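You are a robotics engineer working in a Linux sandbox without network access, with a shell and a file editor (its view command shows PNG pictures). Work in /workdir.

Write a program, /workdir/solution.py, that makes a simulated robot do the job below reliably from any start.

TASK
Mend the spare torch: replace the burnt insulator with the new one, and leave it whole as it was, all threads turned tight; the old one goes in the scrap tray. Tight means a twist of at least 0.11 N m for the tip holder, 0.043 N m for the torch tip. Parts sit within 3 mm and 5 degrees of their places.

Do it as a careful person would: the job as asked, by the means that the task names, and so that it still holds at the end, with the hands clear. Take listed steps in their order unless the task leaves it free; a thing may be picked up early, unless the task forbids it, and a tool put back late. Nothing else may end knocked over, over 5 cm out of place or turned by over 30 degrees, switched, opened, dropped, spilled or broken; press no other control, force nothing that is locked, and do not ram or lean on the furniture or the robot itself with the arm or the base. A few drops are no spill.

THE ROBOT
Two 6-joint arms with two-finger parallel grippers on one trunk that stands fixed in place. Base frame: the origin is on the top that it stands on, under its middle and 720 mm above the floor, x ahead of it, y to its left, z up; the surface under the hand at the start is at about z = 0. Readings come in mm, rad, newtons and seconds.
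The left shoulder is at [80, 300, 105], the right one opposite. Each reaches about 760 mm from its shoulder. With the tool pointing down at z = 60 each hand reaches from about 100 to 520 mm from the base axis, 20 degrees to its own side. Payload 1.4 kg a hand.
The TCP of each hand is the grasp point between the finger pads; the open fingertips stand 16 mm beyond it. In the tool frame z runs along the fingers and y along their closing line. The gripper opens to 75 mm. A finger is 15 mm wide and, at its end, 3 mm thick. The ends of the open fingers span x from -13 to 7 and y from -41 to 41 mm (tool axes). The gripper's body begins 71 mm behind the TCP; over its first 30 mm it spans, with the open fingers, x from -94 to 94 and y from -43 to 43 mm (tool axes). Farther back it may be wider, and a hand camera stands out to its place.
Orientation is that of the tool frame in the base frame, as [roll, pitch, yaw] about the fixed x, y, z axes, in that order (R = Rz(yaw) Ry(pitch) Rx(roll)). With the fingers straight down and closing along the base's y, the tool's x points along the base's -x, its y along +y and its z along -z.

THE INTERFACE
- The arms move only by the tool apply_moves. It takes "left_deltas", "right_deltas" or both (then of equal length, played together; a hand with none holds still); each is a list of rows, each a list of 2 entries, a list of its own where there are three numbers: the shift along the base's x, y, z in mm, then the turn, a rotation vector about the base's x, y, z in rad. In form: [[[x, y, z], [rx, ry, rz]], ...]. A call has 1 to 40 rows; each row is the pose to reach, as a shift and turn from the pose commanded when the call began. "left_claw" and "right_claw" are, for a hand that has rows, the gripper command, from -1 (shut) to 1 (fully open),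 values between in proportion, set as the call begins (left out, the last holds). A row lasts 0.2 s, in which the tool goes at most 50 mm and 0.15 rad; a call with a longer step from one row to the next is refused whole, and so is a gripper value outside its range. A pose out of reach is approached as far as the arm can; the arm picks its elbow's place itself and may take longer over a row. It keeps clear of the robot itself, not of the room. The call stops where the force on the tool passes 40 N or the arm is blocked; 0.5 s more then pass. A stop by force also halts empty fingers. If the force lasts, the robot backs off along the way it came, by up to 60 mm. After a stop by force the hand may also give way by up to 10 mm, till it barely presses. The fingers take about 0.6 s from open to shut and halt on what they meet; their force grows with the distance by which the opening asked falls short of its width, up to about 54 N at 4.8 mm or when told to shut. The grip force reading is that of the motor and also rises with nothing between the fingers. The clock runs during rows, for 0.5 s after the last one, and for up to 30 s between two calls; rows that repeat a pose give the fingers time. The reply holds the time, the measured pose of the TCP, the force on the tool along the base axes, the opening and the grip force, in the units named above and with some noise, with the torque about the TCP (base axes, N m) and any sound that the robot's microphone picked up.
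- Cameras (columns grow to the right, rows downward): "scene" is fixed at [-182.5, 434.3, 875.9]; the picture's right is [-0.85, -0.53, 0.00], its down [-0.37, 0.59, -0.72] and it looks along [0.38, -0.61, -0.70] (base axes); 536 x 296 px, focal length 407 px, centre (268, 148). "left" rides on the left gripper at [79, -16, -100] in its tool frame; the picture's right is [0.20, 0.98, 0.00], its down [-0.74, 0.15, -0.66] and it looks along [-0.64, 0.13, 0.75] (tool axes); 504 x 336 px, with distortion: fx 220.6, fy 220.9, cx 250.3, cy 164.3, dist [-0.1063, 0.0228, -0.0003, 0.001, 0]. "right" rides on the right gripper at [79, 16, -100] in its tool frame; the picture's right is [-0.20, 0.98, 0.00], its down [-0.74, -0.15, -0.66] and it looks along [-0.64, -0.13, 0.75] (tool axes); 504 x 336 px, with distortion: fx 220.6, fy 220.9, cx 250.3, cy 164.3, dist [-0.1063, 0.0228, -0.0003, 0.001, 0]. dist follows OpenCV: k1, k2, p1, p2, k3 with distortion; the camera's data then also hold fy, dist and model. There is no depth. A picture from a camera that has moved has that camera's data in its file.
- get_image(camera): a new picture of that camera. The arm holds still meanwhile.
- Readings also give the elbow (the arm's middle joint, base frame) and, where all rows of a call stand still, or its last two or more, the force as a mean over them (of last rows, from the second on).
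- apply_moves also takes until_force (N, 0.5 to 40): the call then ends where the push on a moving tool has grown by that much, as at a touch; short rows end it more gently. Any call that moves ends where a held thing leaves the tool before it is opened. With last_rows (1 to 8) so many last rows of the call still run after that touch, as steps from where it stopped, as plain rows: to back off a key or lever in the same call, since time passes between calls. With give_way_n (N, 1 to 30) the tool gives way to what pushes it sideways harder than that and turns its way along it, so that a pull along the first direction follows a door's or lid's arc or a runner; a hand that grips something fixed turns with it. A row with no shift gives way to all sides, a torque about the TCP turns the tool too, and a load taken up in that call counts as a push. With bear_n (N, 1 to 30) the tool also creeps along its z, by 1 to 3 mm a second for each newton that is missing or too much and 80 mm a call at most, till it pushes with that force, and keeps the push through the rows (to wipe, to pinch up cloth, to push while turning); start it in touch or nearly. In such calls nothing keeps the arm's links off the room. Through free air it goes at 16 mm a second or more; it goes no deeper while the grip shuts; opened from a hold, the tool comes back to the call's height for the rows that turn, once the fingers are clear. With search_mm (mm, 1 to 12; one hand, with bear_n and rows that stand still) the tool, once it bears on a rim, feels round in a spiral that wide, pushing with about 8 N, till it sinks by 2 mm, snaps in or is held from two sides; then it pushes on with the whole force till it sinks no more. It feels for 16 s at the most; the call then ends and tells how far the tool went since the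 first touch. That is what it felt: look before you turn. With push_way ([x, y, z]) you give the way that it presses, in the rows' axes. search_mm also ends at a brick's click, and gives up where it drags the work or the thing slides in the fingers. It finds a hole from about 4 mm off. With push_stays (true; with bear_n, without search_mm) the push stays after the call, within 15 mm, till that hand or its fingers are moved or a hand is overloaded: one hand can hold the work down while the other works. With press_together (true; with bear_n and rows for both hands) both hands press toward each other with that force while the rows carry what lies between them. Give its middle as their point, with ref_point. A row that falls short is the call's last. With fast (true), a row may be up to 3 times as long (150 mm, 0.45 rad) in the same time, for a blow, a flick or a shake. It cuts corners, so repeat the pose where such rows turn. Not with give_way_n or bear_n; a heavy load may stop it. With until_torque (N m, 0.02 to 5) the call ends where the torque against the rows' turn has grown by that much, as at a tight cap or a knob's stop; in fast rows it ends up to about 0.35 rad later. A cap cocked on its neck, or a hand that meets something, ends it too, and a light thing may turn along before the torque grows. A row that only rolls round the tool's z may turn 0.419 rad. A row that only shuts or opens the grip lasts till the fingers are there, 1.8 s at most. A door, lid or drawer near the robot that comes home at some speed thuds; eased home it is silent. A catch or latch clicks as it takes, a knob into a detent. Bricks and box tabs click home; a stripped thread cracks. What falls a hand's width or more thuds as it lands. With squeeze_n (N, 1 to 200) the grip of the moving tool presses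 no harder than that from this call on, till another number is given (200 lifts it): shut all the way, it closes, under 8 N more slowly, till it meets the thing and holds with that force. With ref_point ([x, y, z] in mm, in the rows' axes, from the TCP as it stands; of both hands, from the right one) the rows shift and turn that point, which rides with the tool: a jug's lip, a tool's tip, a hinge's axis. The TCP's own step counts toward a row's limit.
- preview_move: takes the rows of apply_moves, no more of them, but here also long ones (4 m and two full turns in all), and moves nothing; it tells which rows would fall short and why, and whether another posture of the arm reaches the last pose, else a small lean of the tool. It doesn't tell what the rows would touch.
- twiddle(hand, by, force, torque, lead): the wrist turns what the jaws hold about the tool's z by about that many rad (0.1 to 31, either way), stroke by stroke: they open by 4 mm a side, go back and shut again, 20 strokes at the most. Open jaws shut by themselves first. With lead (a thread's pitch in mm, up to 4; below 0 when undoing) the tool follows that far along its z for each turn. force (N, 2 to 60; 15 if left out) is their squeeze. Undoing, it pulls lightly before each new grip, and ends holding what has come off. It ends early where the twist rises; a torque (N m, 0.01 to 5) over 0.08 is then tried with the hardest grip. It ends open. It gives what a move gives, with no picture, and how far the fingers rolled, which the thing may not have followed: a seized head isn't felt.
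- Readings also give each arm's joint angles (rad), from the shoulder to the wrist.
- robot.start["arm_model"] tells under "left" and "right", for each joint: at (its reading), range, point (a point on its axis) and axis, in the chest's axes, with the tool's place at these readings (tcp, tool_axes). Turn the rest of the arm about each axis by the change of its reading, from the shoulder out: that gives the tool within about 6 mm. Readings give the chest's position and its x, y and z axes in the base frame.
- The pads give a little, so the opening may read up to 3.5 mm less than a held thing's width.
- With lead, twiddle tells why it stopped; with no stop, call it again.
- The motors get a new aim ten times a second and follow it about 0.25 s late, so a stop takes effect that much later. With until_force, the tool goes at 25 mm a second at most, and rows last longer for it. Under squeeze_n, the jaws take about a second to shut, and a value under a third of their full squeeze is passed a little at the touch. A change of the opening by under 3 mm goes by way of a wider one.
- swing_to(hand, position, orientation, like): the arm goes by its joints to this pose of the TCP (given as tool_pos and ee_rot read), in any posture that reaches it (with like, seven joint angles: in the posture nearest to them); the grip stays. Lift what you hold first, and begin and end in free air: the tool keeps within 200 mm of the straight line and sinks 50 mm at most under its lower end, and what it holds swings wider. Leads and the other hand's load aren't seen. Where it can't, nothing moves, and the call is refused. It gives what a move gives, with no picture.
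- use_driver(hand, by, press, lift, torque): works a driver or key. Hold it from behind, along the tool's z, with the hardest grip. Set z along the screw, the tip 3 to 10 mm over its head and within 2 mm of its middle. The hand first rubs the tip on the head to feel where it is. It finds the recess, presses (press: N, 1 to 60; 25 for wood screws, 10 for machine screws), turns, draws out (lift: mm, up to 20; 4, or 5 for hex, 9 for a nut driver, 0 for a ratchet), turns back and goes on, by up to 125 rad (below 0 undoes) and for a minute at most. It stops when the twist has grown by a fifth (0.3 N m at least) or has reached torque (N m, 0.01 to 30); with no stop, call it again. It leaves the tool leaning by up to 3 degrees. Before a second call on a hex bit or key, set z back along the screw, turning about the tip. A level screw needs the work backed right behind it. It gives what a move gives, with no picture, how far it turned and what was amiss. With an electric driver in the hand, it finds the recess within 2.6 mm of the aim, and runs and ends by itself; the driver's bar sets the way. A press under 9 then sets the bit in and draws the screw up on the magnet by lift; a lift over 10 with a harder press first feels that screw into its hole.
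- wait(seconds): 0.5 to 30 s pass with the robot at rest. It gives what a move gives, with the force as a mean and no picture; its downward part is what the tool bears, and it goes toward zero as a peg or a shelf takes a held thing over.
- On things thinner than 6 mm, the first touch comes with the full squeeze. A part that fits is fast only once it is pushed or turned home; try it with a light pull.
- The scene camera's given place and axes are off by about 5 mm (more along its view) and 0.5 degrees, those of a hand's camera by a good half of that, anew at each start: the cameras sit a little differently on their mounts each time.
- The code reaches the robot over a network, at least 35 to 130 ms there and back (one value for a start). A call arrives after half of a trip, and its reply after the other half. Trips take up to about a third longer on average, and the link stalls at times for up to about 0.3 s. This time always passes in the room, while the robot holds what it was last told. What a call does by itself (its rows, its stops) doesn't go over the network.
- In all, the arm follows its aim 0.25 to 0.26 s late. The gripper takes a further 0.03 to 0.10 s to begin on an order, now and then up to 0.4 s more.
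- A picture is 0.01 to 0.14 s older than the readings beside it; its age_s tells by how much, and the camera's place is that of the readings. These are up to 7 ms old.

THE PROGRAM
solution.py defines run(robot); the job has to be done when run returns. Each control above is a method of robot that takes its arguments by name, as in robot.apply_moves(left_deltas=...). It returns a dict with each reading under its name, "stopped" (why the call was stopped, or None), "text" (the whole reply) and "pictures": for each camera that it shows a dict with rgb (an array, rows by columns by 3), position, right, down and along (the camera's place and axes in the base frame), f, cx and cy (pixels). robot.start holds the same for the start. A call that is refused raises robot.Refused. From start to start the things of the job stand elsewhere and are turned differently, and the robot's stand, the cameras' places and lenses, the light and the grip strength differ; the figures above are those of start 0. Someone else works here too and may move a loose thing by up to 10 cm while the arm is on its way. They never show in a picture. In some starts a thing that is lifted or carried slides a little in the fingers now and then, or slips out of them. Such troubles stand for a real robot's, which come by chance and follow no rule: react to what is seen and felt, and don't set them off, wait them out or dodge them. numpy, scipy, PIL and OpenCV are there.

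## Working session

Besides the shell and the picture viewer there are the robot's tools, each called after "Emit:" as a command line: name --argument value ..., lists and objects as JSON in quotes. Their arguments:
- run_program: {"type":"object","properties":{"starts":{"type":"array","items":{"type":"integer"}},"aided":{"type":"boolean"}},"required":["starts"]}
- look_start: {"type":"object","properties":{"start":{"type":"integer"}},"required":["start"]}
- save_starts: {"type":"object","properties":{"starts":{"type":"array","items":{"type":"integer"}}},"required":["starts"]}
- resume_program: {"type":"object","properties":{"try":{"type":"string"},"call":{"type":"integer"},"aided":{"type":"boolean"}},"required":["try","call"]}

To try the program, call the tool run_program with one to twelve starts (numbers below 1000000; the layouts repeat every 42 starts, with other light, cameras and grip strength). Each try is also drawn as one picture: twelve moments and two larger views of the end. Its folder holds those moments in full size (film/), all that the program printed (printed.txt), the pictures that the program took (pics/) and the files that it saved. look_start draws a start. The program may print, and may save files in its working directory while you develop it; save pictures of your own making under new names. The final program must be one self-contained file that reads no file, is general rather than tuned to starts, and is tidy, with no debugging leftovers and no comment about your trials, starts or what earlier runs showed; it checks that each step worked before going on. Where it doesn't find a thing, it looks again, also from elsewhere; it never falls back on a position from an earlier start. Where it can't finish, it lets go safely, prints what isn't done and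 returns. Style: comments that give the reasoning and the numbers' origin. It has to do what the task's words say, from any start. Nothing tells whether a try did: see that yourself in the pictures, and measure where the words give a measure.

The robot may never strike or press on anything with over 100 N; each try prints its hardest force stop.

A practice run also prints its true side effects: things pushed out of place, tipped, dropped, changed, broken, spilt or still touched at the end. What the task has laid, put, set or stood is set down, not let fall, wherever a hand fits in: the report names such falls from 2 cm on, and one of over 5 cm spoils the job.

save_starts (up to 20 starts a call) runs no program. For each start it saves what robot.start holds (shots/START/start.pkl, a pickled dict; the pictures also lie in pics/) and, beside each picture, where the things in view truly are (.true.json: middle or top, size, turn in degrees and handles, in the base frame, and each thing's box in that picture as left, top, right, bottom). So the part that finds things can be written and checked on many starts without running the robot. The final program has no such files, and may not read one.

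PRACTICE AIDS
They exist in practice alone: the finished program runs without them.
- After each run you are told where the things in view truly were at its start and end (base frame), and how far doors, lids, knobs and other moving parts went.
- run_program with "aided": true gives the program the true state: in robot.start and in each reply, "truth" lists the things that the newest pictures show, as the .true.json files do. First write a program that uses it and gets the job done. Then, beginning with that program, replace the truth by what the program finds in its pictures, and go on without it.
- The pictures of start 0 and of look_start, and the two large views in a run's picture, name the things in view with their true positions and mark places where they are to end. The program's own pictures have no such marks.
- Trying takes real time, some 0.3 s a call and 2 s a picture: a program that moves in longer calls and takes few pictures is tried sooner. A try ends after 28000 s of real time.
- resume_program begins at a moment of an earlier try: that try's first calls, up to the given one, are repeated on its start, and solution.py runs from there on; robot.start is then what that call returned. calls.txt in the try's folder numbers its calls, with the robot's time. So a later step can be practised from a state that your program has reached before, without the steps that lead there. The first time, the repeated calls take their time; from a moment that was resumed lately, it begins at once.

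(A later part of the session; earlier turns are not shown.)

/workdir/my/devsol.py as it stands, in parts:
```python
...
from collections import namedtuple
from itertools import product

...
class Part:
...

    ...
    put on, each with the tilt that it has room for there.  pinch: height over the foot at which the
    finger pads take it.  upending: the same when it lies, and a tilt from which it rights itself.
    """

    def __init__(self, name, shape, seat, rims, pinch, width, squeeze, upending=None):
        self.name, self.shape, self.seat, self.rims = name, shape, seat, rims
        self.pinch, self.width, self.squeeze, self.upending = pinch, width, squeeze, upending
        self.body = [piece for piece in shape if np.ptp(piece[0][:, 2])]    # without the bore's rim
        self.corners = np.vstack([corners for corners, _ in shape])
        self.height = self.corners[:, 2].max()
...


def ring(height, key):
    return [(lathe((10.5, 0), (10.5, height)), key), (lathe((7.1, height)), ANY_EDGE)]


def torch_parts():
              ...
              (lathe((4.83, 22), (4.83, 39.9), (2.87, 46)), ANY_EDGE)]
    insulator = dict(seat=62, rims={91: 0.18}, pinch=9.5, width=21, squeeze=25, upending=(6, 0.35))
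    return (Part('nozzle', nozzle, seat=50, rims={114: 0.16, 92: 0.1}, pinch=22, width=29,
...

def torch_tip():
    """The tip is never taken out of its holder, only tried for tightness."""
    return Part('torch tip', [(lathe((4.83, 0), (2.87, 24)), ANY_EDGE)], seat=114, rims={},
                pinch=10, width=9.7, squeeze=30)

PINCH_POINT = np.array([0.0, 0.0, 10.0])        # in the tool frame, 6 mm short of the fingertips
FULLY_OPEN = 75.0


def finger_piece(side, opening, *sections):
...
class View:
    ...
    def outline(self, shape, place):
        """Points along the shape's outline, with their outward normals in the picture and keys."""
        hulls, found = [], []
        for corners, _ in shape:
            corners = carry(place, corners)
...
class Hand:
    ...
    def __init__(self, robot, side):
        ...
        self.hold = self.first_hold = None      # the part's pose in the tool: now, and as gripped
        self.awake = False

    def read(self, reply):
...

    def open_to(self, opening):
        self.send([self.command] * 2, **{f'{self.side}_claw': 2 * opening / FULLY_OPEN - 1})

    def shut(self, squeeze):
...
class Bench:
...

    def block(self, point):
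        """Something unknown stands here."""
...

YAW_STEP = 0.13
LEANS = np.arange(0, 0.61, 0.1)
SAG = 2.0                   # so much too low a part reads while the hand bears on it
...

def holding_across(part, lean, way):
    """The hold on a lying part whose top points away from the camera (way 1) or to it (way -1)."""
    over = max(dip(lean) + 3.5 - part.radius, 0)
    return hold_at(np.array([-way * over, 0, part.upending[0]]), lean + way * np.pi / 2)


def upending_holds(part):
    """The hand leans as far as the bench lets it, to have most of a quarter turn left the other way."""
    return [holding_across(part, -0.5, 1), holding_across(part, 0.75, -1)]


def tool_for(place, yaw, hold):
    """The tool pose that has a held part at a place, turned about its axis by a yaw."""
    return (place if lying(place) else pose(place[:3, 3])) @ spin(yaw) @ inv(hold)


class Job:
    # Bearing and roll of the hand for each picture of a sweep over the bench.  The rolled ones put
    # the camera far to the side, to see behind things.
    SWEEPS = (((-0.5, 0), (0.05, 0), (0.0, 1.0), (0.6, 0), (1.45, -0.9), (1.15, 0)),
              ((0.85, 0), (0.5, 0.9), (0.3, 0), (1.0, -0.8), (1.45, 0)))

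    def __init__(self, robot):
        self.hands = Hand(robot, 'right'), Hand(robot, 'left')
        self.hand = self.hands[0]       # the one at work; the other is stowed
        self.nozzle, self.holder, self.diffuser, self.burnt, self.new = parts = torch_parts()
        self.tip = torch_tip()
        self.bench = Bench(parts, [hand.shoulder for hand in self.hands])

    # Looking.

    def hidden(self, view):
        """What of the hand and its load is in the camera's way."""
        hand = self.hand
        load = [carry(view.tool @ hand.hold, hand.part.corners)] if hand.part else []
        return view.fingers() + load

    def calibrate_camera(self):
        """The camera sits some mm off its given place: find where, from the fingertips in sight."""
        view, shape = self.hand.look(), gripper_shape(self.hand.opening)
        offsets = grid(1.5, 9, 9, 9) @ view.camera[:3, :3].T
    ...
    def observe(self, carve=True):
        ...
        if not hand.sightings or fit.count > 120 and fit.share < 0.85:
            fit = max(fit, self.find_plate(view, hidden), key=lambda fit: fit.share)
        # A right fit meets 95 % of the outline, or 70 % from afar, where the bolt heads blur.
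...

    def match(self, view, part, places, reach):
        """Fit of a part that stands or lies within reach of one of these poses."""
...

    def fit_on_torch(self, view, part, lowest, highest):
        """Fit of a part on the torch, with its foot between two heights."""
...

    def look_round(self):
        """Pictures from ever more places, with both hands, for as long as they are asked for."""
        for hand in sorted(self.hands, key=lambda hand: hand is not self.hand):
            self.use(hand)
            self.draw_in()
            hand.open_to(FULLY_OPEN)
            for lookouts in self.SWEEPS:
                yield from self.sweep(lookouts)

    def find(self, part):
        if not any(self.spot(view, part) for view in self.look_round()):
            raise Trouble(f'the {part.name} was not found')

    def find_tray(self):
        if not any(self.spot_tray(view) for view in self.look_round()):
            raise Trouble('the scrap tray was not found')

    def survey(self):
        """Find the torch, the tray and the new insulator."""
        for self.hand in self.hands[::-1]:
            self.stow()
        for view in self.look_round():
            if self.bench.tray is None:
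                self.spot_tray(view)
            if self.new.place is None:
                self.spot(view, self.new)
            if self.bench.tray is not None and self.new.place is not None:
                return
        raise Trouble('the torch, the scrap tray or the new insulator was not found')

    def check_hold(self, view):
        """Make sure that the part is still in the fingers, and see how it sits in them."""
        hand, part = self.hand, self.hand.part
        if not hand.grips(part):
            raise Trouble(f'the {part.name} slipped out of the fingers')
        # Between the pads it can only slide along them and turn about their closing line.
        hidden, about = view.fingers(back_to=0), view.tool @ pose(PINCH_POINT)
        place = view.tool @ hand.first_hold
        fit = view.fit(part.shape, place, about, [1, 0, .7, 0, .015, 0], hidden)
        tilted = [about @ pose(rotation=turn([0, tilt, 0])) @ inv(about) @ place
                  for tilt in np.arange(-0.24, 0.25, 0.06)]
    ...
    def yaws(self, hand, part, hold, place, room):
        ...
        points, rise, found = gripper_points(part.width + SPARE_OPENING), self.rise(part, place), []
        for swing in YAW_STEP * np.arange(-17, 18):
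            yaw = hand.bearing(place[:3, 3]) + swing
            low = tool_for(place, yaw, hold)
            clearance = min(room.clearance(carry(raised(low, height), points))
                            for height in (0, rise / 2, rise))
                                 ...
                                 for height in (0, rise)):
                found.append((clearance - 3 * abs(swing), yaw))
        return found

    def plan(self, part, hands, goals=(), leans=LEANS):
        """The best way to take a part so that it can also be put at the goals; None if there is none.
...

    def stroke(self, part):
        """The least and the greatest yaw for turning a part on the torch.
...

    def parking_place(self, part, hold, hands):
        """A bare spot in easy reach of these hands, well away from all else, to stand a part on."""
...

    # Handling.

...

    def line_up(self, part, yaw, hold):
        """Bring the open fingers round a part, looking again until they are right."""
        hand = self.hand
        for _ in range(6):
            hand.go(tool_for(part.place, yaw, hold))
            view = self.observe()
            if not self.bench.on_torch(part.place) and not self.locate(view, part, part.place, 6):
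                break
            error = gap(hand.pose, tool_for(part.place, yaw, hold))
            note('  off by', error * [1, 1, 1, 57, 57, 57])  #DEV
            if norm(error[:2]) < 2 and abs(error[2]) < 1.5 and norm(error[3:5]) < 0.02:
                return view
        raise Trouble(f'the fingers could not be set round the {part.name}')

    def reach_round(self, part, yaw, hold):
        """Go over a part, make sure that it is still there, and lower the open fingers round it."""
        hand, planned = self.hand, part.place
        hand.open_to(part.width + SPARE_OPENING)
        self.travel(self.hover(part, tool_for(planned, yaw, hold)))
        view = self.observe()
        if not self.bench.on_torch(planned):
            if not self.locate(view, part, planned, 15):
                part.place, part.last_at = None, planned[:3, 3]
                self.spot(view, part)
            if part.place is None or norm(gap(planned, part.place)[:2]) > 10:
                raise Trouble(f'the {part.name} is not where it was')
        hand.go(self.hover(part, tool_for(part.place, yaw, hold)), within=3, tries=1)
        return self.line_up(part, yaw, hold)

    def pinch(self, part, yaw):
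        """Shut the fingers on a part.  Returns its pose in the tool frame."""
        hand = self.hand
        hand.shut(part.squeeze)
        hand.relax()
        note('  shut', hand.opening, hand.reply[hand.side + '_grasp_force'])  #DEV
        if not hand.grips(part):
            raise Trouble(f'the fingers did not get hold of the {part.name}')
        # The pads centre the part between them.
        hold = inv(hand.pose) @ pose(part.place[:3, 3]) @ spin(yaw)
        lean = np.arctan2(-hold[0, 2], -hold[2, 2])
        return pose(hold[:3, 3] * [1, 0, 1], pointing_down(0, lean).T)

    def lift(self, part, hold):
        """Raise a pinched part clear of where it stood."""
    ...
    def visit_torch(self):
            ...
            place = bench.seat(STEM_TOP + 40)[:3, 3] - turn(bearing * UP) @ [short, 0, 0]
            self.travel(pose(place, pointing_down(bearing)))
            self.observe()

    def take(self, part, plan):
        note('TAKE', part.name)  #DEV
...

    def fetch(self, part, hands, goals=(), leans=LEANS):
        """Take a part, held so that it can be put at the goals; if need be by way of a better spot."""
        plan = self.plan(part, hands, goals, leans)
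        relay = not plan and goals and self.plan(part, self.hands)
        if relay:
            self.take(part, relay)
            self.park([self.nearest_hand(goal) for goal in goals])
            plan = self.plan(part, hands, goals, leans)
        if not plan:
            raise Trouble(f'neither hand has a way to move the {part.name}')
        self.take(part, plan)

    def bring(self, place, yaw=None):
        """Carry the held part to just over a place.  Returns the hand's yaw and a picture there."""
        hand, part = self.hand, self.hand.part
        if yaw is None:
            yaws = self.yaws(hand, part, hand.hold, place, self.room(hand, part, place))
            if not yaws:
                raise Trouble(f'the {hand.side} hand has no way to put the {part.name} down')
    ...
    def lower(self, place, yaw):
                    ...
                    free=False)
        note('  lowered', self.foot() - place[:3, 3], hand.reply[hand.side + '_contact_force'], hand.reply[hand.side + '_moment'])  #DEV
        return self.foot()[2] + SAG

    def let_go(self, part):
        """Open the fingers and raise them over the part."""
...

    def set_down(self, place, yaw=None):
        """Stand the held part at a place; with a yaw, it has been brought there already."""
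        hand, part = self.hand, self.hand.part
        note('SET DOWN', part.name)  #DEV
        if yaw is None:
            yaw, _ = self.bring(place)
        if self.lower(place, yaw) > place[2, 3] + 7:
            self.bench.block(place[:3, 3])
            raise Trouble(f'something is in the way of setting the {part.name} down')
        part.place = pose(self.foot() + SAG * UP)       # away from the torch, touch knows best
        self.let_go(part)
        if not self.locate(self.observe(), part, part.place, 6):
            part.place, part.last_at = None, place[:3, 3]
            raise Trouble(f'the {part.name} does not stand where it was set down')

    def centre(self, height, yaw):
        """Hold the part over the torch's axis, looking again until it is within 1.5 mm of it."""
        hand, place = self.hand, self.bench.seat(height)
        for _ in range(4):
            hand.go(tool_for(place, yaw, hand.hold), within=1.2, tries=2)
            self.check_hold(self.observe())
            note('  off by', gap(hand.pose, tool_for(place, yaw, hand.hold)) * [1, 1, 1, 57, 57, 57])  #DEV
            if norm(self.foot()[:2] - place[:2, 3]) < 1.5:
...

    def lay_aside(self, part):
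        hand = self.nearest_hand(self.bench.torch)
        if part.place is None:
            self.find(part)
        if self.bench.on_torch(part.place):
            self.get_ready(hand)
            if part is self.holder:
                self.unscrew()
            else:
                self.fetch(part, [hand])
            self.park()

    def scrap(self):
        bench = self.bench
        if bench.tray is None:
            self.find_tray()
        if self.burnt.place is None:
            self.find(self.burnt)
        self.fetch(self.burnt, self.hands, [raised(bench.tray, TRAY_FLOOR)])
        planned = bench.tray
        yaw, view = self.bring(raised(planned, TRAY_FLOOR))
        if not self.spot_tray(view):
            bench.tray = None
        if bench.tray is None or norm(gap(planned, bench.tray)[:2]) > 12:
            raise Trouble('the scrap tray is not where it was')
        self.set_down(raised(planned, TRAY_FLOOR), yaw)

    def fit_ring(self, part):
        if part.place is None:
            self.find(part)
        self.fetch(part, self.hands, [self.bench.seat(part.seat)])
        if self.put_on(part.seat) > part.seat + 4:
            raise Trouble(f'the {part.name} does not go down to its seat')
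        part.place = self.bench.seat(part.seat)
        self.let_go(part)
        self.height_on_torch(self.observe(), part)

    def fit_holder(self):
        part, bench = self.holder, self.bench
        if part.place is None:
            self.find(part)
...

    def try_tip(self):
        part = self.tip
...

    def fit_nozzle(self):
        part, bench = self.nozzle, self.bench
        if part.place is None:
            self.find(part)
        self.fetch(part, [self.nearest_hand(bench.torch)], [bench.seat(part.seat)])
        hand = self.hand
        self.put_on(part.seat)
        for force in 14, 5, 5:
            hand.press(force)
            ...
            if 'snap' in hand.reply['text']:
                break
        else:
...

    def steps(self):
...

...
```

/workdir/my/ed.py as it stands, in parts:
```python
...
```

View /workdir/runs/027_start48/film/11_425s.png

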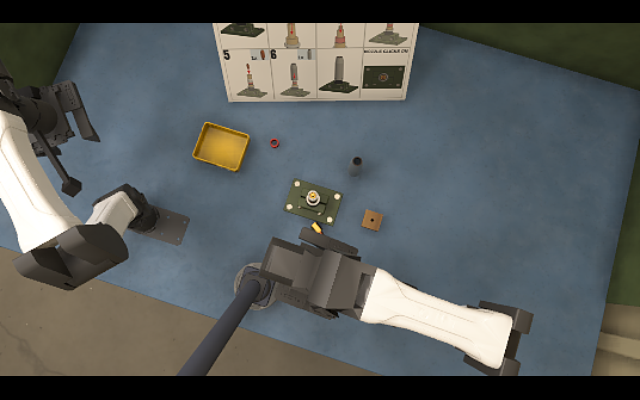

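```bash
cd /workdir && cat > my/e20.py <<'EOF'
import sys; sys.path.insert(0,'/workdir/my')
from ed import *
# ---- things
sub('b','''    finger pads take it.  upending: the same when it lies, and a tilt from which it rights itself.
    """

    def __init__(self, name, shape, seat, rims, pinch, width, squeeze, upending=None):
        self.name, self.shape, self.seat, self.rims = name, shape, seat, rims
        self.pinch, self.width, self.squeeze, self.upending = pinch, width, squeeze, upending
        self.body = [piece for piece in shape if np.ptp(piece[0][:, 2])]    # without the bore's rim
''','''    finger pads take it; pinch_lying: the same for when it has fallen over.
    """

    def __init__(self, name, shape, seat, rims, pinch, pinch_lying, width, squeeze):
        self.name, self.shape, self.seat, self.rims = name, shape, seat, rims
        self.pinch, self.pinch_lying, self.width, self.squeeze = pinch, pinch_lying, width, squeeze
''')
sub('b','''    return [(lathe((10.5, 0), (10.5, height)), key), (lathe((7.1, height)), ANY_EDGE)]''',
'''    """The outside, and the rims of the bore at both ends."""
    return [(lathe((10.5, 0), (10.5, height)), key),
            (lathe((7.1, 0)), ANY_EDGE), (lathe((7.1, height)), ANY_EDGE)]''')
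between('b',"    insulator = dict(seat=62","def torch_tip",'''    insulator = dict(seat=62, rims={91: 0.18}, pinch=9.5, pinch_lying=6, width=21, squeeze=25)
    return (Part('nozzle', nozzle, seat=50, rims={114: 0.16, 92: 0.1}, pinch=22, pinch_lying=50,
                 width=29, squeeze=45),
            Part('tip holder', holder, seat=92, rims={100: 0.18}, pinch=11, pinch_lying=16,
                 width=18.5, squeeze=45),
            Part('gas diffuser', ring(18, WHITE), **dict(insulator, seat=74, pinch=11, pinch_lying=9)),
            Part('burnt insulator', ring(12, ANY_EDGE), **insulator),
            Part('new insulator', ring(12, RED), **insulator))


''')
sub('b',"                pinch=10, width=9.7, squeeze=30)","                pinch=10, pinch_lying=None, width=9.7, squeeze=30)")
sub('b',"FULLY_OPEN = 75.0\n","FULLY_OPEN = 75.0\nHEEL = np.array([94.0, 0.0, -85.0])             # the corner of the camera that meets the bench first\n")
# ---- view
sub('c','''        hulls, found = [], []
        for corners, _ in shape:''','''        hulls, found, eye = [], [], carry(inv(place), self.camera[:3, 3])
        # A flat piece shows from one side only: from below if it is at the foot, else from above.
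        shape = [(corners, key) for corners, key in shape if np.ptp(corners[:, 2])
                 or (eye[2] > corners[0, 2]) == (corners[0, 2] > 0)]
        for corners, _ in shape:''')
sub('d',"        self.awake = False\n","        self.ajar = FULLY_OPEN                  # the opening last asked for\n        self.awake = False\n")
sub('d','''    def open_to(self, opening):
''','''    def open_to(self, opening):
        self.ajar = opening
''')
# ---- job helpers
between('f',"def holding_across","class Job:",'''def holding_across(part, lean, way):
    """The hold on a lying part whose top points away from the camera (way 1) or to it (way -1)."""
    over = max(dip(lean) + 3.5 - part.radius, 0)
    return hold_at(np.array([-way * over, 0, part.pinch_lying]), lean + way * np.pi / 2)


def upending(part):
    """The hand leans as far as the bench lets it, to have most of a quarter turn left the other way."""
    return holding_across(part, -0.5, 1)


def upright_holds(part, leans=LEANS):
    """Holds on a standing part, each with its cost."""
    return [(12 * lean, holding(part, lean)) for lean in leans]


def lying_holds(part):
    """The same for a lying one.  With all but the first it can only be laid somewhere else."""
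    return [(0, upending(part))] + [(8 + 12 * abs(lean), holding_across(part, lean, way))
                                    for lean in (0, 0.2, -0.2, 0.4, 0.6) for way in (1, -1)]


def righted(part, hold):
    """The pose in the tool that an upended part has once it is let go.

    The camera would meet the bench before a short part is quite upright.  Set on its rim, such a
    part tips the rest of the way by itself: 0.3 rad or so, where 0.47 would topple the holder.
    """
    rim = pose([part.radius, 0, 0])
    for tilt in np.arange(0, 0.5, 0.02):
        upright = hold @ rim @ pose(rotation=turn([0, -tilt, 0])) @ inv(rim)
        if carry(inv(upright), HEEL)[2] > 14:
            break
    return upright


def tool_for(place, yaw, hold):
    """The tool pose that has a held part at a place, turned about its axis by a yaw."""
    return (place if lying(place) else pose(place[:3, 3])) @ spin(yaw) @ inv(hold)


def middle_of(part, place):
    return carry(place, part.height / 2 * UP)


def best_of(fits):
    return max([NO_FIT, *fits], key=lambda fit: fit.share)


''')
sub('f',"fit = max(fit, self.find_plate(view, hidden), key=lambda fit: fit.share)","fit = best_of([fit, self.find_plate(view, hidden)])")
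between('f',"    def match(self","    def fit_on_torch",'''    def ground(self, view):
        """Mask of what a part may rest on: the bench, the torch's plate and the tray."""
        bench, ground = self.bench, view.bench
        for place, corners, colour in (bench.torch, PLATE, GREEN), (bench.tray, TRAY[0][0], YELLOW):
            if place is not None:
                ground = ground | view.colours[colour] & ~view.open_sight([carry(place, corners)])
        return ground

    def match(self, view, part, places, reach):
        """Fit of a part that stands or lies within reach of one of these poses."""
        hidden = self.in_front(view, part, places[0][:3, 3])
        rough = view.search(part.shape, places, grid(1.5, reach, reach), hidden)
        fit = view.fit(part.shape, rough, pose(middle_of(part, rough)),
                       [3, 3, 0, 0, 0, 0.1 * lying(rough)], hidden, (3, 2, 1.5, 1.5))
        # Ground shows round a real part, but not round the leaflet's pictures of it.
        points, normals, _ = view.outline(part.shape[:1], fit.pose)
        alone = view.sample(self.ground(view), view.project(points) + 4 * normals).mean() > 0.3
        note('  match', part.name, 'lying' * int(lying(rough)), middle_of(part, fit.pose) - self.bench.torch[:3, 3], fit.share, fit.count, alone)  #DEV
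        return fit if alone and fit.count >= 15 else fit._replace(share=0.0)

    def settle(self, part, fit, least):
        """Take a fit for a part's place, if so great a share of its outline was met."""
        if fit.share >= least:
            part.place = fit.pose
            self.bench.forget(carry(part.place, part.corners))
        return fit.share >= least

    def near_place(self, view, part, reach):
        """Fit of a part near the place that it is believed to have."""
        middle = pose(middle_of(part, part.place))
        turns = np.arange(-0.3, 0.35, 0.15) if lying(part.place) else [0]
        return self.match(view, part, [middle @ spin(angle) @ inv(middle) @ part.place
                                       for angle in turns], reach)

    def strangers(self, view, part):
        """Mask of all in a picture that is neither ground nor a known thing."""
        bench = self.bench
        known = self.hidden(view) + bench.bodies(but=part) + [lathe((55, 0), *TRUNK[:2])]
        known += [carry(bench.torch, piece) for piece in (*BOLTS, COLLAR)]
        ground = self.ground(view) | view.colours[GREEN]
        return cv2.morphologyEx((view.open_sight(known) & ~ground).astype(np.uint8), cv2.MORPH_OPEN,
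                                np.ones((3, 3), np.uint8))

    def spot(self, view, part, postures=('standing', 'lying')):
        """Fits of a part to each patch in a picture that could be it."""
        mask = view.colours[RED] if part is self.new else self.strangers(view, part)
        area, eye, found = 2 * part.radius * part.height, view.camera[:3, 3], []
        for middle in view.patches(mask, 0, 0.25 * area, 8 * area):
            fits = []
            for posture in postures:
                # The patch was measured on the bench: go back up the ray to the part's middle.
                height = part.radius if posture == 'lying' else part.height / 2
                floor = self.bench.floor(middle + (eye - middle) * (height + 6) / eye[2])
                point = middle + (eye - middle) * (floor + height) / eye[2] - height * UP
                places = [laid(part, point, heading) for heading in np.arange(24) * np.pi / 12]
                fits.append(self.match(view, part, places if posture == 'lying' else [pose(point)],
                                       8 + part.height / 5))
            found.append(best_of(fits))
        return [fit for fit in found if fit.share > 0.4]

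''')
between('f',"    def look_round(self","    def check_hold",'''    def look_round(self):
        """Sweeps from ever more places, with both hands, for as long as they are asked for."""
        for hand, lookouts in product(sorted(self.hands, key=lambda hand: hand is not self.hand),
                                      self.SWEEPS):
            self.use(hand)
            self.draw_in()
            hand.open_to(FULLY_OPEN)
            yield self.sweep(lookouts)

    def inspect(self, part, point):
        """Look for a part from close above a point, where it shows how it stands or lies."""
        nearest = self.nearest_hand(pose(point))
        for hand, lean, height in product((nearest, *set(self.hands) - {nearest}), (0, 0.3),
                                          (70, 110, 150)):
            place, hold = pose(point * [1, 1, 0] + height * UP), holding(part, lean)
            yaws = self.yaws(hand, part, hold, place, Room(self.bench.relief(hand, [part])))
            if yaws:
                break
        else:
            return False
        self.get_ready(hand)
        hand.open_to(FULLY_OPEN)
        first = max(yaws)[1]
        for _, yaw in max(yaws), max(yaws, key=lambda choice: choice[0] + 8 * abs(choice[1] - first)):
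            self.travel(tool_for(place, yaw, hold))
            fit = best_of(fit for fit in self.spot(self.observe(), part) if fit.count > 30
                          and norm((middle_of(part, fit.pose) - point)[:2]) < 50)
            if self.settle(part, fit, 0.6):
                return True
        return False

    def seek_on_torch(self, part):
        """Take it that a part is on the torch, and see how high.  The fingers will tell if it is."""
        part.place = self.bench.seat(part.seat)
        self.get_ready(self.nearest_hand(self.bench.torch))
        self.hand.open_to(FULLY_OPEN)
        view = self.visit_torch()
        caught = [rim for rim in part.rims
                  if self.fit_on_torch(view, part, rim - 1, rim + 1).share > 0.6]
        part.place = self.bench.seat(caught[0] if caught else self.height_on_torch(view, part))

    def find(self, part):
        """Look for a lost part: from where the hand is, then from all round, then on the torch."""
        def likelihood(fit):    # most likely it is where the bench used to be bare
            return fit.share + 0.4 * self.bench.was_bare(middle_of(part, fit.pose))

        note('FIND', part.name)  #DEV
        bench, tried = self.bench, []
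        for views in chain([[self.observe()]], self.look_round()):
            fits = [fit for view in views for fit in self.spot(view, part)]
            for fit in sorted(fits, key=likelihood, reverse=True)[:6]:
                point = middle_of(part, fit.pose)
                if likelihood(fit) > 0.85 and all(norm(point - other) > 25 for other in tried):
                    tried.append(point)
                    if self.inspect(part, point):
                        return
        if any(bench.on_torch(outer.place) for outer in bench.parts[:bench.parts.index(part)]):
            raise Trouble(f'the {part.name} was not found')
        self.seek_on_torch(part)

    def find_tray(self):
        if not any(self.spot_tray(view) for views in self.look_round() for view in views):
            raise Trouble('the scrap tray was not found')

    def survey(self):
        """Find the torch, the tray and the new insulator."""
        for self.hand in self.hands[::-1]:
            self.stow()
        for views in self.look_round():
            for view in views:
                if self.bench.tray is None:
                    self.spot_tray(view)
                if self.new.place is None:
                    self.settle(self.new, best_of(self.spot(view, self.new, ['standing'])), 0.55)
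            if self.bench.tray is not None and self.new.place is not None:
                return
        raise Trouble('the torch, the scrap tray or the new insulator was not found')

''')
sub('a',"from itertools import product","from itertools import chain, product")
sub('e','''    def block(self, point):''','''    def was_bare(self, point):
        return self.heights.flat[self.distance(point).argmin()] < 20

    def block(self, point):''')
sub('f','''            raise Trouble(f'the {part.name} slipped out of the fingers')
        # Between''','''            raise Trouble(f'the {part.name} slipped out of the fingers')
        if hand.first_hold is None:
            return
        # Between''')
# ---- planning
sub('f','''        for swing in YAW_STEP * np.arange(-17, 18):
            yaw = hand.bearing(place[:3, 3]) + swing
            low = tool_for(place, yaw, hold)
''','''        bearing = hand.bearing(place[:3, 3])
        # A lying part leaves no choice: the fingers come from above.
        for yaw in ([np.pi * (lean_of(hold) < 0)] if lying(place)
                    else bearing + YAW_STEP * np.arange(-17, 18)):
            low = tool_for(place, yaw, hold)
''')
sub('f',"found.append((clearance - 3 * abs(swing), yaw))","found.append((clearance - 3 * abs(wrapped(yaw_of(low) - bearing)), yaw))")
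between('f',"    def plan(self","    def stroke",'''    def plan(self, part, hands, holds, goals=()):
        """The best way to take a part so that it can also be put at the goals; None if there is none.

        Merit is mm of clearance, less something for a twisted or leaning wrist or a change of hands.
        """
        best = None
        for hand in hands:
            ends = [(place, self.room(hand, part, place)) for place in (part.place, *goals)]
            for cost, hold in holds:
                cost += 12 * (hand is not self.hands[0])
                if best and best.score >= max(Room.MARGINS) - cost:
                    continue
                choices = [self.yaws(hand, part, hold, *end) for end in ends]
                if all(choices):
                    score = min(max(choice)[0] for choice in choices) - cost
                    if not best or score > best.score:
                        best = Plan(score, hand, hold, max(choices[0])[1])
        note('plan', part.name, best and (best.hand.side, round(best.score, 1), 'lean', round(lean_of(best.hold), 2), 'swing', round(wrapped(yaw_of(tool_for(part.place, best.yaw, best.hold)) - best.hand.bearing(part.place[:3, 3])), 2)).__repr__())  #DEV
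        return best

''')
between('f',"    def parking_place(self","    # Handling.",'''    def bare_spots(self, part, hands):
        """Points on the bench in easy reach of these hands and well away from all else, best first."""
        bench = self.bench
        relief = bench.relief(self.hand, without=[part])
        to_any, to_tall = (Bench.CELL * cv2.distanceTransform((relief <= height).astype(np.uint8),
                                                              cv2.DIST_L2, 5) for height in (0, 35))
        to_parts = np.min([bench.distance(corners.mean(0)) for corners in bench.bodies(but=part)], 0)
        spacing = 120 if part is self.nozzle else 75    # the hand's body passes over the others
        score = (np.minimum(to_any, 50) + np.minimum(to_tall, 105) + np.minimum(to_parts, spacing)
                 - 0.15 * bench.distance(bench.torch[:3, 3]))
        score[(to_any < 30) | (bench.cells[..., 0] < 60)] = -np.inf     # behind, the trunk is between
        for hand in hands:      # nearer, the camera meets the arm; farther, the hand cannot rise
            radius = bench.distance(hand.shoulder)
            score -= 2 * np.maximum(radius - 330, 0)
            score[(radius < 205) | (radius > 420)] = -np.inf
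        while score.max() > -np.inf:
            point = np.r_[bench.cells[np.unravel_index(score.argmax(), score.shape)], 0]
            score[bench.distance(point) < 30] = -np.inf
            yield point

    def park(self, takers=()):
        """Put the held part on the bench, so that these hands can take it again.

        Held across, it is stood upright if the hand can lean that far, else laid down ready for it.
        """
        hand, part = self.hand, self.hand.part
        lay = abs(lean_of(hand.hold)) > 1.15
        if not lay and lean_of(hand.hold) > 0.9:
            hand.hold, hand.first_hold = righted(part, hand.hold), None
        needs = [(hand, hand.hold)] + ([(hand, upending(part))] if lay else
                                       [(taker, holding(part, 0)) for taker in takers])
        rooms = {user: Room(self.bench.relief(user, [part])) for user, _ in needs}
        best = -np.inf, None
        for point in islice(self.bare_spots(part, rooms), 25):
            for place in ([laid(part, point, heading) for heading in np.arange(12) * np.pi / 6]
                          if lay else [pose(point)]):
                merit = min(max(self.yaws(user, part, hold, place, rooms[user]), default=[-np.inf])[0]
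                            for user, hold in needs)
                if merit > best[0] + 2:
                    best = merit, place
            if best[0] > 9:
                break
        if best[1] is None:
            raise Trouble(f'there is no room to put the {part.name} down')
        note('park', part.name, best[1][:2, 3], best[0], lay)  #DEV
        self.set_down(best[1])

''')
sub('a',"from itertools import chain, product","from itertools import chain, islice, product")
between('f',"    def line_up(self","    def lift(self",'''    def line_up(self, part, yaw, hold):
        """Bring the open fingers round a part, looking again until they are right."""
        hand = self.hand
        # A fingertip that rests on the plate holds the hand a little off: then less will do.
        for slack in 1, 1, 1, 1.5, 2, 2.5:
            hand.go(tool_for(part.place, yaw, hold))
            view = self.observe()
            if not self.bench.on_torch(part.place):
                fit = self.near_place(view, part, 6)
                if not self.settle(part, fit, 0.5) and fit.count > 60 and fit.share < 0.35:
                    part.place = None       # where it was is in plain sight, and it is not there
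                    break
            error = gap(hand.pose, tool_for(part.place, yaw, hold))
            note('  off by', error * [1, 1, 1, 57, 57, 57])  #DEV
            if (norm(error[:2]) < 2 * slack and -1.5 * slack < error[2] < 1.5
                    and norm(error[3:5]) < 0.02 * slack):
                return view
        raise Trouble(f'the fingers could not be set round the {part.name}')

    def reach_round(self, part, yaw, hold):
        """Go over a part, make sure that it is still there, and lower the open fingers round it."""
        hand, planned = self.hand, part.place
        hand.open_to(part.width + SPARE_OPENING)
        self.travel(self.hover(part, tool_for(planned, yaw, hold)))
        view = self.observe()
        if not self.bench.on_torch(planned):
            if not self.settle(part, self.near_place(view, part, 15), 0.45):
                part.place = None
            if part.place is None or norm(gap(planned, part.place)[:2]) > 10:
                raise Trouble(f'the {part.name} is not where it was')
        hand.go(self.hover(part, tool_for(part.place, yaw, hold)), within=3, tries=1)
        return self.line_up(part, yaw, hold)

    def pinch(self, part, yaw):
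        """Shut the fingers on a part.  Returns its pose in the tool frame."""
        hand = self.hand
        hand.shut(part.squeeze)
        hand.relax()
        note('  shut', hand.opening, hand.reply[hand.side + '_grasp_force'])  #DEV
        if not hand.grips(part):
            part.place = None
            raise Trouble(f'the fingers did not get hold of the {part.name}')
        # The pads centre the part between them.
        hold = inv(hand.pose) @ tool_for(part.place, yaw, np.eye(4))
        return pose(hold[:3, 3] * [1, 0, 1], pointing_down(0, lean_of(hold)).T)

''')
sub('f','''            self.travel(pose(place, pointing_down(bearing)))
            self.observe()
''','''            self.travel(pose(place, pointing_down(bearing)))
            view = self.observe()
        return view
''')
between('f',"    def fetch(self","    def bring(self",'''    def fetch(self, part, hands, goals=(), leans=LEANS):
        """Take a part, held so that it can be put at the goals.

        One that lies, or stands where no hold serves both ends, is first moved to a better spot.
        """
        for _ in range(4):
            fallen = lying(part.place)
            plan = not fallen and self.plan(part, hands, upright_holds(part, leans), goals)
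            if plan:
                return self.take(part, plan)
            plan = self.plan(part, self.hands, lying_holds(part) if fallen else upright_holds(part))
            if not plan:
                break
            self.take(part, plan)
            self.park([] if fallen else [self.nearest_hand(goal) for goal in goals])
        raise Trouble(f'neither hand has a way to move the {part.name}')

''')
sub('f','''        note('  lowered', self.foot() - place[:3, 3], hand.reply[hand.side + '_contact_force'], hand.reply[hand.side + '_moment'])  #DEV
''','''        note('  lowered', self.foot() - place[:3, 3], hand.reply[hand.side + '_contact_force'], hand.reply[hand.side + '_moment'])  #DEV
        if not hand.grips(hand.part):
            raise Trouble(f'the {hand.part.name} slipped out of the fingers')
''')
between('f',"    def set_down(self","    def centre(self",'''    def set_down(self, place, yaw=None):
        """Put the held part at a place; with a yaw, it has been brought there already."""
        hand, part = self.hand, self.hand.part
        note('SET DOWN', part.name)  #DEV
        if yaw is None:
            yaw, _ = self.bring(place)
        for deeper in 0, 4, 8:      # until the bench holds the part up
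            height = self.lower(raised(place, -deeper), yaw) - place[2, 3]
            if height + deeper > -1.8:
                break
        if height > 7:
            self.bench.block(place[:3, 3])
            raise Trouble(f'something is in the way of setting the {part.name} down')
        part.place = pose(self.foot() + SAG * UP, place[:3, :3])    # here touch knows best
        upended = hand.first_hold is None
        self.let_go(part)
        if upended or not self.settle(part, self.near_place(self.observe(), part, 6), 0.5):
            if not self.inspect(part, middle_of(part, part.place)):
                part.place = None
                raise Trouble(f'the {part.name} is not where it was set down')

''')
between('f',"    def lay_aside(self","    def try_tip",'''    def lay_aside(self, part):
        hand = self.nearest_hand(self.bench.torch)
        if self.bench.on_torch(part.place):
            self.get_ready(hand)
            if part is self.holder:
                self.unscrew()
            else:
                self.fetch(part, [hand])
            self.park()

    def scrap(self):
        bench = self.bench
        if bench.tray is None:
            self.find_tray()
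        self.fetch(self.burnt, self.hands, [raised(bench.tray, TRAY_FLOOR)])
        for _ in range(3):
            planned = bench.tray
            yaw, view = self.bring(raised(planned, TRAY_FLOOR))
            if not self.spot_tray(view):
                break
            if norm(gap(planned, bench.tray)[:2]) < 12:
                return self.set_down(raised(planned, TRAY_FLOOR), yaw)
        bench.tray = None
        raise Trouble('the scrap tray is not where it was')

    def leave_seated(self, part):
        """Let go of a part on the torch, and see that it is at the height of its seat."""
        part.place = self.bench.seat(part.seat)
        self.let_go(part)
        height = self.height_on_torch(self.observe(), part)
        if height > part.seat + 2.5:
            part.place = self.bench.seat(height)
            raise Trouble(f'the {part.name} stands {height - part.seat:.0f} mm off its seat')

    def fit_ring(self, part):
        self.fetch(part, self.hands, [self.bench.seat(part.seat)])
        if self.put_on(part.seat) > part.seat + 4:
            raise Trouble(f'the {part.name} does not go down to its seat')
        self.leave_seated(part)

    def fit_holder(self):
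        part, bench = self.holder, self.bench
        hand = self.nearest_hand(bench.torch)
        if bench.on_torch(part.place) and part.place[2, 3] < THREAD_START + 2:
            self.get_ready(hand)
            first, last = self.stroke(part)
            self.reach_round(part, last, holding(part, 0))
            self.pinch(part, last)
        else:
            self.fetch(part, [hand], [bench.seat(THREAD_START)], leans=[0])
            first, last = self.stroke(part)
            self.put_on(THREAD_START, last)
            part.place, hand.part = bench.seat(THREAD_START), None
            hand.relax()
        for _ in range(int(2 * (THREAD_START - part.seat) / PITCH * 2 * np.pi / (last - first))):
            stopped = self.twist(part, last - first, 0.25, 0.11)
            part.place = bench.seat(self.height_on_torch(self.wind_back(part, last), part))
            self.pinch(part, last)
            if stopped and part.place[2, 3] < part.seat + 1 and self.twist(part, 0.5, 0.25, 0.03):
                return self.leave_seated(part)
        raise Trouble('the tip holder does not turn tight')

''')
between('f',"    def fit_nozzle(self","    def steps(self",'''    def fit_nozzle(self):
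        part, bench = self.nozzle, self.bench
        self.fetch(part, [self.nearest_hand(bench.torch)], [bench.seat(part.seat)])
        hand = self.hand
        self.put_on(part.seat)
        for force in 14, 5, 5:
            hand.press(force)
            note('  pressed', self.foot() - bench.torch[:3, 3], hand.reply[hand.side + '_contact_force'], hand.reply[hand.side + '_moment'])  #DEV
            if 'snap' in hand.reply['text']:
                return self.leave_seated(part)
        raise Trouble('the nozzle does not snap on')

''')
between('f',"    def recover(self",None,'''    def empty_hand(self):
        """After a mishap: put down what the hand still holds, or open it, and get it clear."""
        hand, part, bench = self.hand, self.hand.part, self.bench
        hand.relax()
        if part and hand.grips(part):
            return self.park()
        hand.part = None
        hand.open_to(hand.ajar)
        if part and norm(self.foot()[:2] - bench.torch[:2, 3]) < 12:
            return self.seek_on_torch(part)
        hand.go(raised(hand.pose, max(110 - hand.pose[2, 3], 0)), tries=1)

    def recover(self):
        """Get back to where a step can begin: the hand empty, and the place of each part known."""
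        self.empty_hand()
        if self.bench.torch is not None:
            lost = [part for part in self.bench.parts if part.place is None]
            for part in lost:
                self.find(part)
            if not lost:
                next(self.look_round())

    def give_up(self):
        for action in self.empty_hand, self.empty_hand, self.stow:
            try:
                action()
            except Trouble as trouble:
                print(f'Trouble in letting go: {trouble}.')


def run(robot):
    job = Job(robot)
    steps = job.steps()
    first = resume(job)  #DEV
    for index, (name, step) in enumerate(steps):
        if index < first: continue  #DEV
        checkpoint(job, index, name)  #DEV
        for attempt in range(ATTEMPTS):
            try:
                if attempt:
                    job.recover()
                step()
                break
            except Trouble as trouble:
                print(f'Trouble in {name}: {trouble}.')
        else:
            job.give_up()
            print('Not done:', ', '.join(name for name, _ in steps[index:]))
            return
    print('The torch is mended.')


''')
sub('f',"YAW_STEP = 0.13\n","ATTEMPTS = 7                # at each step\nYAW_STEP = 0.13\n")
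sub('z',"for k in ('place', 'last_at')","for k in ('place',)")
EOF
python my/e20.py && python build.py off && cat > my/t1.py <<'EOF'
import sys; sys.path.insert(0,'/workdir/my')
from rp import *
import time
devsol.note=lambda *a:None
R={}; ims=[]
for run in sys.argv[1:]:
  for job,v,s,T in states(run):
    b=job.bench
    if job.hand.part or v.tool[2,3]<55 or s['call']%3==0 and run!='027_start48': continue
    for p in b.parts:
        if b.on_torch(p.place) or p.name not in T or T[p.name][0][2]>50: continue
        dist=norm(v.camera[:3,3]-b.torch[:3,3]-T[p.name][0]); zone='near' if dist<260 else 'far'
        keep=p.place; p.place=None; t=time.time(); fits=job.spot(v,p); p.place=keep; t=time.time()-t; got=0
        for f in fits:
            e=norm(carry(f.pose,p.height/2*UP if p is not job.holder else 11*UP)-b.torch[:3,3]-T[p.name][0])
            ok=e<15 and lying(f.pose)==(T[p.name][1]>45); got|=e<30
            R.setdefault((p.name,zone if e<30 else '-','right' if ok else 'pose' if e<30 else 'WRONG'),[]).append((f.share,f.count,e,t))
            if not ok and f.share>.6 and f.count>30 and len(ims)<12:
                uv=v.project(f.pose[:3,3]).astype(int); x,y=np.clip(uv-[50,50],0,[500,300]); v.drawn=[]; job.match(v,p,[f.pose],1)
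                ims.append(shot(v,(x,y,x+100,y+100),3,f'{p.name[:8]} {f.share:.2f} {f.count} {run[-2:]}/{s["call"]}'))
        if not got: R.setdefault((p.name,zone,'none'),[]).append((0,0,0,t))
for k in sorted(R):
    a=np.array(R[k]); print(k,len(a),'share',np.percentile(a[:,0],[0,10,50,90,100]).round(2),'count',np.percentile(a[:,1],[0,50,100]),'err',np.percentile(a[:,2],[50,90]).round(1),'t',a[:,3].mean().round(2))
if ims: tile(ims,4,f'/workdir/my/m{sys.argv[1][-2:]}.png')
EOF
(timeout 560 python my/t1.py 027_start48 027_start49 > my/o1.txt 2>&1 &  timeout 560 python my/t1.py 027_start64 027_start50 > my/o2.txt 2>&1; wait); cat my/o1.txt; echo; cat my/o2.txt
```

```text
1827 lines
('burnt insulator', '-', 'WRONG') 33 share [0.42 0.44 0.5  0.57 0.72] count [ 20.  55. 115.] err [168.7 254.2] t 0.36
('burnt insulator', 'far', 'none') 4 share [0. 0. 0. 0. 0.] count [0. 0. 0.] err [0. 0.] t 0.17
('burnt insulator', 'far', 'pose') 2 share [0.48 0.49 0.51 0.53 0.53] count [27.  45.5 64. ] err [24.7 27.2] t 0.29
('burnt insulator', 'far', 'right') 10 share [0.45 0.52 0.7  0.83 0.85] count [34. 36. 78.] err [ 4.9 10.3] t 0.33
('burnt insulator', 'near', 'none') 1 share [0. 0. 0. 0. 0.] count [0. 0. 0.] err [0. 0.] t 0.25
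('burnt insulator', 'near', 'right') 3 share [0.58 0.59 0.64 0.83 0.88] count [ 91.  92. 112.] err [3.8 4.4] t 0.38
('gas diffuser', '-', 'WRONG') 17 share [0.41 0.43 0.5  0.62 0.73] count [ 18.  53. 121.] err [165.4 188.3] t 0.46
('gas diffuser', 'far', 'none') 3 share [0. 0. 0. 0. 0.] count [0. 0. 0.] err [0. 0.] t 0.2
('gas diffuser', 'far', 'right') 7 share [0.67 0.68 0.78 0.84 0.85] count [54. 71. 77.] err [2.4 4.5] t 0.36
('gas diffuser', 'near', 'pose') 1 share [0.72 0.72 0.72 0.72 0.72] count [32. 32. 32.] err [5. 5.] t 0.66
('gas diffuser', 'near', 'right') 4 share [0.52 0.54 0.77 0.97 0.98] count [ 44.   89.5 184. ] err [1.9 2.7] t 0.62
('new insulator', '-', 'WRONG') 4 share [0.73 0.77 0.86 0.89 0.9 ] count [15.  36.5 41. ] err [32.6 34. ] t 0.05
('new insulator', 'far', 'none') 31 share [0. 0. 0. 0. 0.] count [0. 0. 0.] err [0. 0.] t 0.02
('new insulator', 'far', 'pose') 19 share [0.6  0.62 0.76 0.87 0.88] count [15. 32. 66.] err [17.3 27.9] t 0.06
('new insulator', 'far', 'right') 39 share [0.62 0.67 0.8  0.86 0.91] count [20. 58. 93.] err [ 9.6 13.4] t 0.09
('new insulator', 'near', 'none') 5 share [0. 0. 0. 0. 0.] count [0. 0. 0.] err [0. 0.] t 0.1
('new insulator', 'near', 'right') 8 share [0.91 0.94 0.97 0.99 1.  ] count [ 38.  107.5 122. ] err [1.9 2.4] t 0.13
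('nozzle', '-', 'WRONG') 94 share [0.4  0.42 0.5  0.74 1.  ] count [ 21.  76. 201.] err [228.  420.4] t 2.07
('nozzle', 'far', 'none') 39 share [0. 0. 0. 0. 0.] count [0. 0. 0.] err [0. 0.] t 1.31
('nozzle', 'far', 'pose') 5 share [0.78 0.82 0.91 0.95 0.97] count [30. 66. 66.] err [27.4 27.8] t 1.28
('nozzle', 'far', 'right') 43 share [0.66 0.74 0.81 0.97 1.  ] count [ 38.  96. 154.] err [6.5 7.5] t 1.96
('nozzle', 'near', 'none') 8 share [0. 0. 0. 0. 0.] count [0. 0. 0.] err [0. 0.] t 2.72
('nozzle', 'near', 'right') 2 share [0.53 0.56 0.65 0.75 0.77] count [159. 160. 161.] err [7.3 8.4] t 0.96
('tip holder', '-', 'WRONG') 67 share [0.4  0.42 0.45 0.57 0.67] count [ 29.  60. 128.] err [182.4 313.5] t 0.65
('tip holder', 'far', 'none') 21 share [0. 0. 0. 0. 0.] count [0. 0. 0.] err [0. 0.] t 0.27
('tip holder', 'far', 'pose') 7 share [0.49 0.5  0.55 0.76 0.79] count [38. 57. 69.] err [19.  20.6] t 0.42
('tip holder', 'far', 'right') 35 share [0.46 0.51 0.63 0.95 1.  ] count [41. 64. 94.] err [3.6 7.1] t 0.48
('tip holder', 'near', 'right') 10 share [0.44 0.72 0.77 0.9  0.91] count [ 88.  117.5 158. ] err [3.5 3.9] t 1.03

('burnt insulator', '-', 'WRONG') 28 share [0.41 0.43 0.48 0.56 0.89] count [ 21.   57.5 166. ] err [200.6 302.8] t 0.28
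('burnt insulator', 'far', 'none') 7 share [0. 0. 0. 0. 0.] count [0. 0. 0.] err [0. 0.] t 0.17
('burnt insulator', 'far', 'pose') 2 share [0.57 0.57 0.6  0.63 0.64] count [37. 49. 61.] err [15.3 23.4] t 0.31
('burnt insulator', 'far', 'right') 12 share [0.59 0.6  0.64 0.77 0.8 ] count [22.  81.5 88. ] err [1.7 3.4] t 0.27
('burnt insulator', 'near', 'none') 2 share [0. 0. 0. 0. 0.] count [0. 0. 0.] err [0. 0.] t 0.13
('burnt insulator', 'near', 'pose') 1 share [0.41 0.41 0.41 0.41 0.41] count [116. 116. 116.] err [14.1 14.1] t 0.2
('burnt insulator', 'near', 'right') 1 share [0.86 0.86 0.86 0.86 0.86] count [102. 102. 102.] err [5.3 5.3] t 0.28
('gas diffuser', '-', 'WRONG') 8 share [0.41 0.41 0.52 0.68 0.76] count [22.  52.5 74. ] err [176.3 253.1] t 0.21
('gas diffuser', 'far', 'none') 4 share [0. 0. 0. 0. 0.] count [0. 0. 0.] err [0. 0.] t 0.24
('gas diffuser', 'far', 'right') 6 share [0.67 0.77 0.94 0.96 0.97] count [ 21.  71. 100.] err [6.6 8.2] t 0.19
('gas diffuser', 'near', 'right') 1 share [0.98 0.98 0.98 0.98 0.98] count [109. 109. 109.] err [3.3 3.3] t 0.26
('new insulator', 'far', 'none') 15 share [0. 0. 0. 0. 0.] count [0. 0. 0.] err [0. 0.] t 0.03
('new insulator', 'far', 'pose') 2 share [0.71 0.72 0.73 0.73 0.74] count [19.  30.5 42. ] err [5.8 6.4] t 0.05
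('new insulator', 'far', 'right') 12 share [0.53 0.54 0.66 0.77 0.91] count [29. 67. 94.] err [2.4 3.7] t 0.07
('new insulator', 'near', 'none') 8 share [0. 0. 0. 0. 0.] count [0. 0. 0.] err [0. 0.] t 0.05
('new insulator', 'near', 'right') 11 share [0.71 0.71 0.93 0.99 1.  ] count [ 58.  79. 166.] err [1.2 2.1] t 0.16
('nozzle', '-', 'WRONG') 43 share [0.41 0.43 0.53 0.74 1.  ] count [ 19.  67. 181.] err [227.8 344.3] t 1.77
('nozzle', 'far', 'none') 16 share [0. 0. 0. 0. 0.] count [0. 0. 0.] err [0. 0.] t 1.27
('nozzle', 'far', 'right') 12 share [0.56 0.57 0.73 0.98 1.  ] count [ 55.  108.5 177. ] err [3.8 4.7] t 1.66
('nozzle', 'near', 'none') 16 share [0. 0. 0. 0. 0.] count [0. 0. 0.] err [0. 0.] t 1.47
('nozzle', 'near', 'right') 5 share [0.55 0.57 0.61 0.93 0.99] count [157. 174. 210.] err [1.9 2.6] t 1.51
('tip holder', '-', 'WRONG') 14 share [0.41 0.42 0.47 0.55 0.56] count [32.  56.5 98. ] err [142.3 300. ] t 0.55
('tip holder', 'far', 'none') 1 share [0. 0. 0. 0. 0.] count [0. 0. 0.] err [0. 0.] t 0.31
('tip holder', 'far', 'right') 9 share [0.71 0.79 0.86 0.97 0.98] count [36. 59. 91.] err [2.1 4.8] t 0.46
('tip holder', 'near', 'right') 6 share [0.56 0.66 0.81 0.93 0.99] count [ 86.   95.5 156. ] err [2.1 2.5] t 0.73
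```

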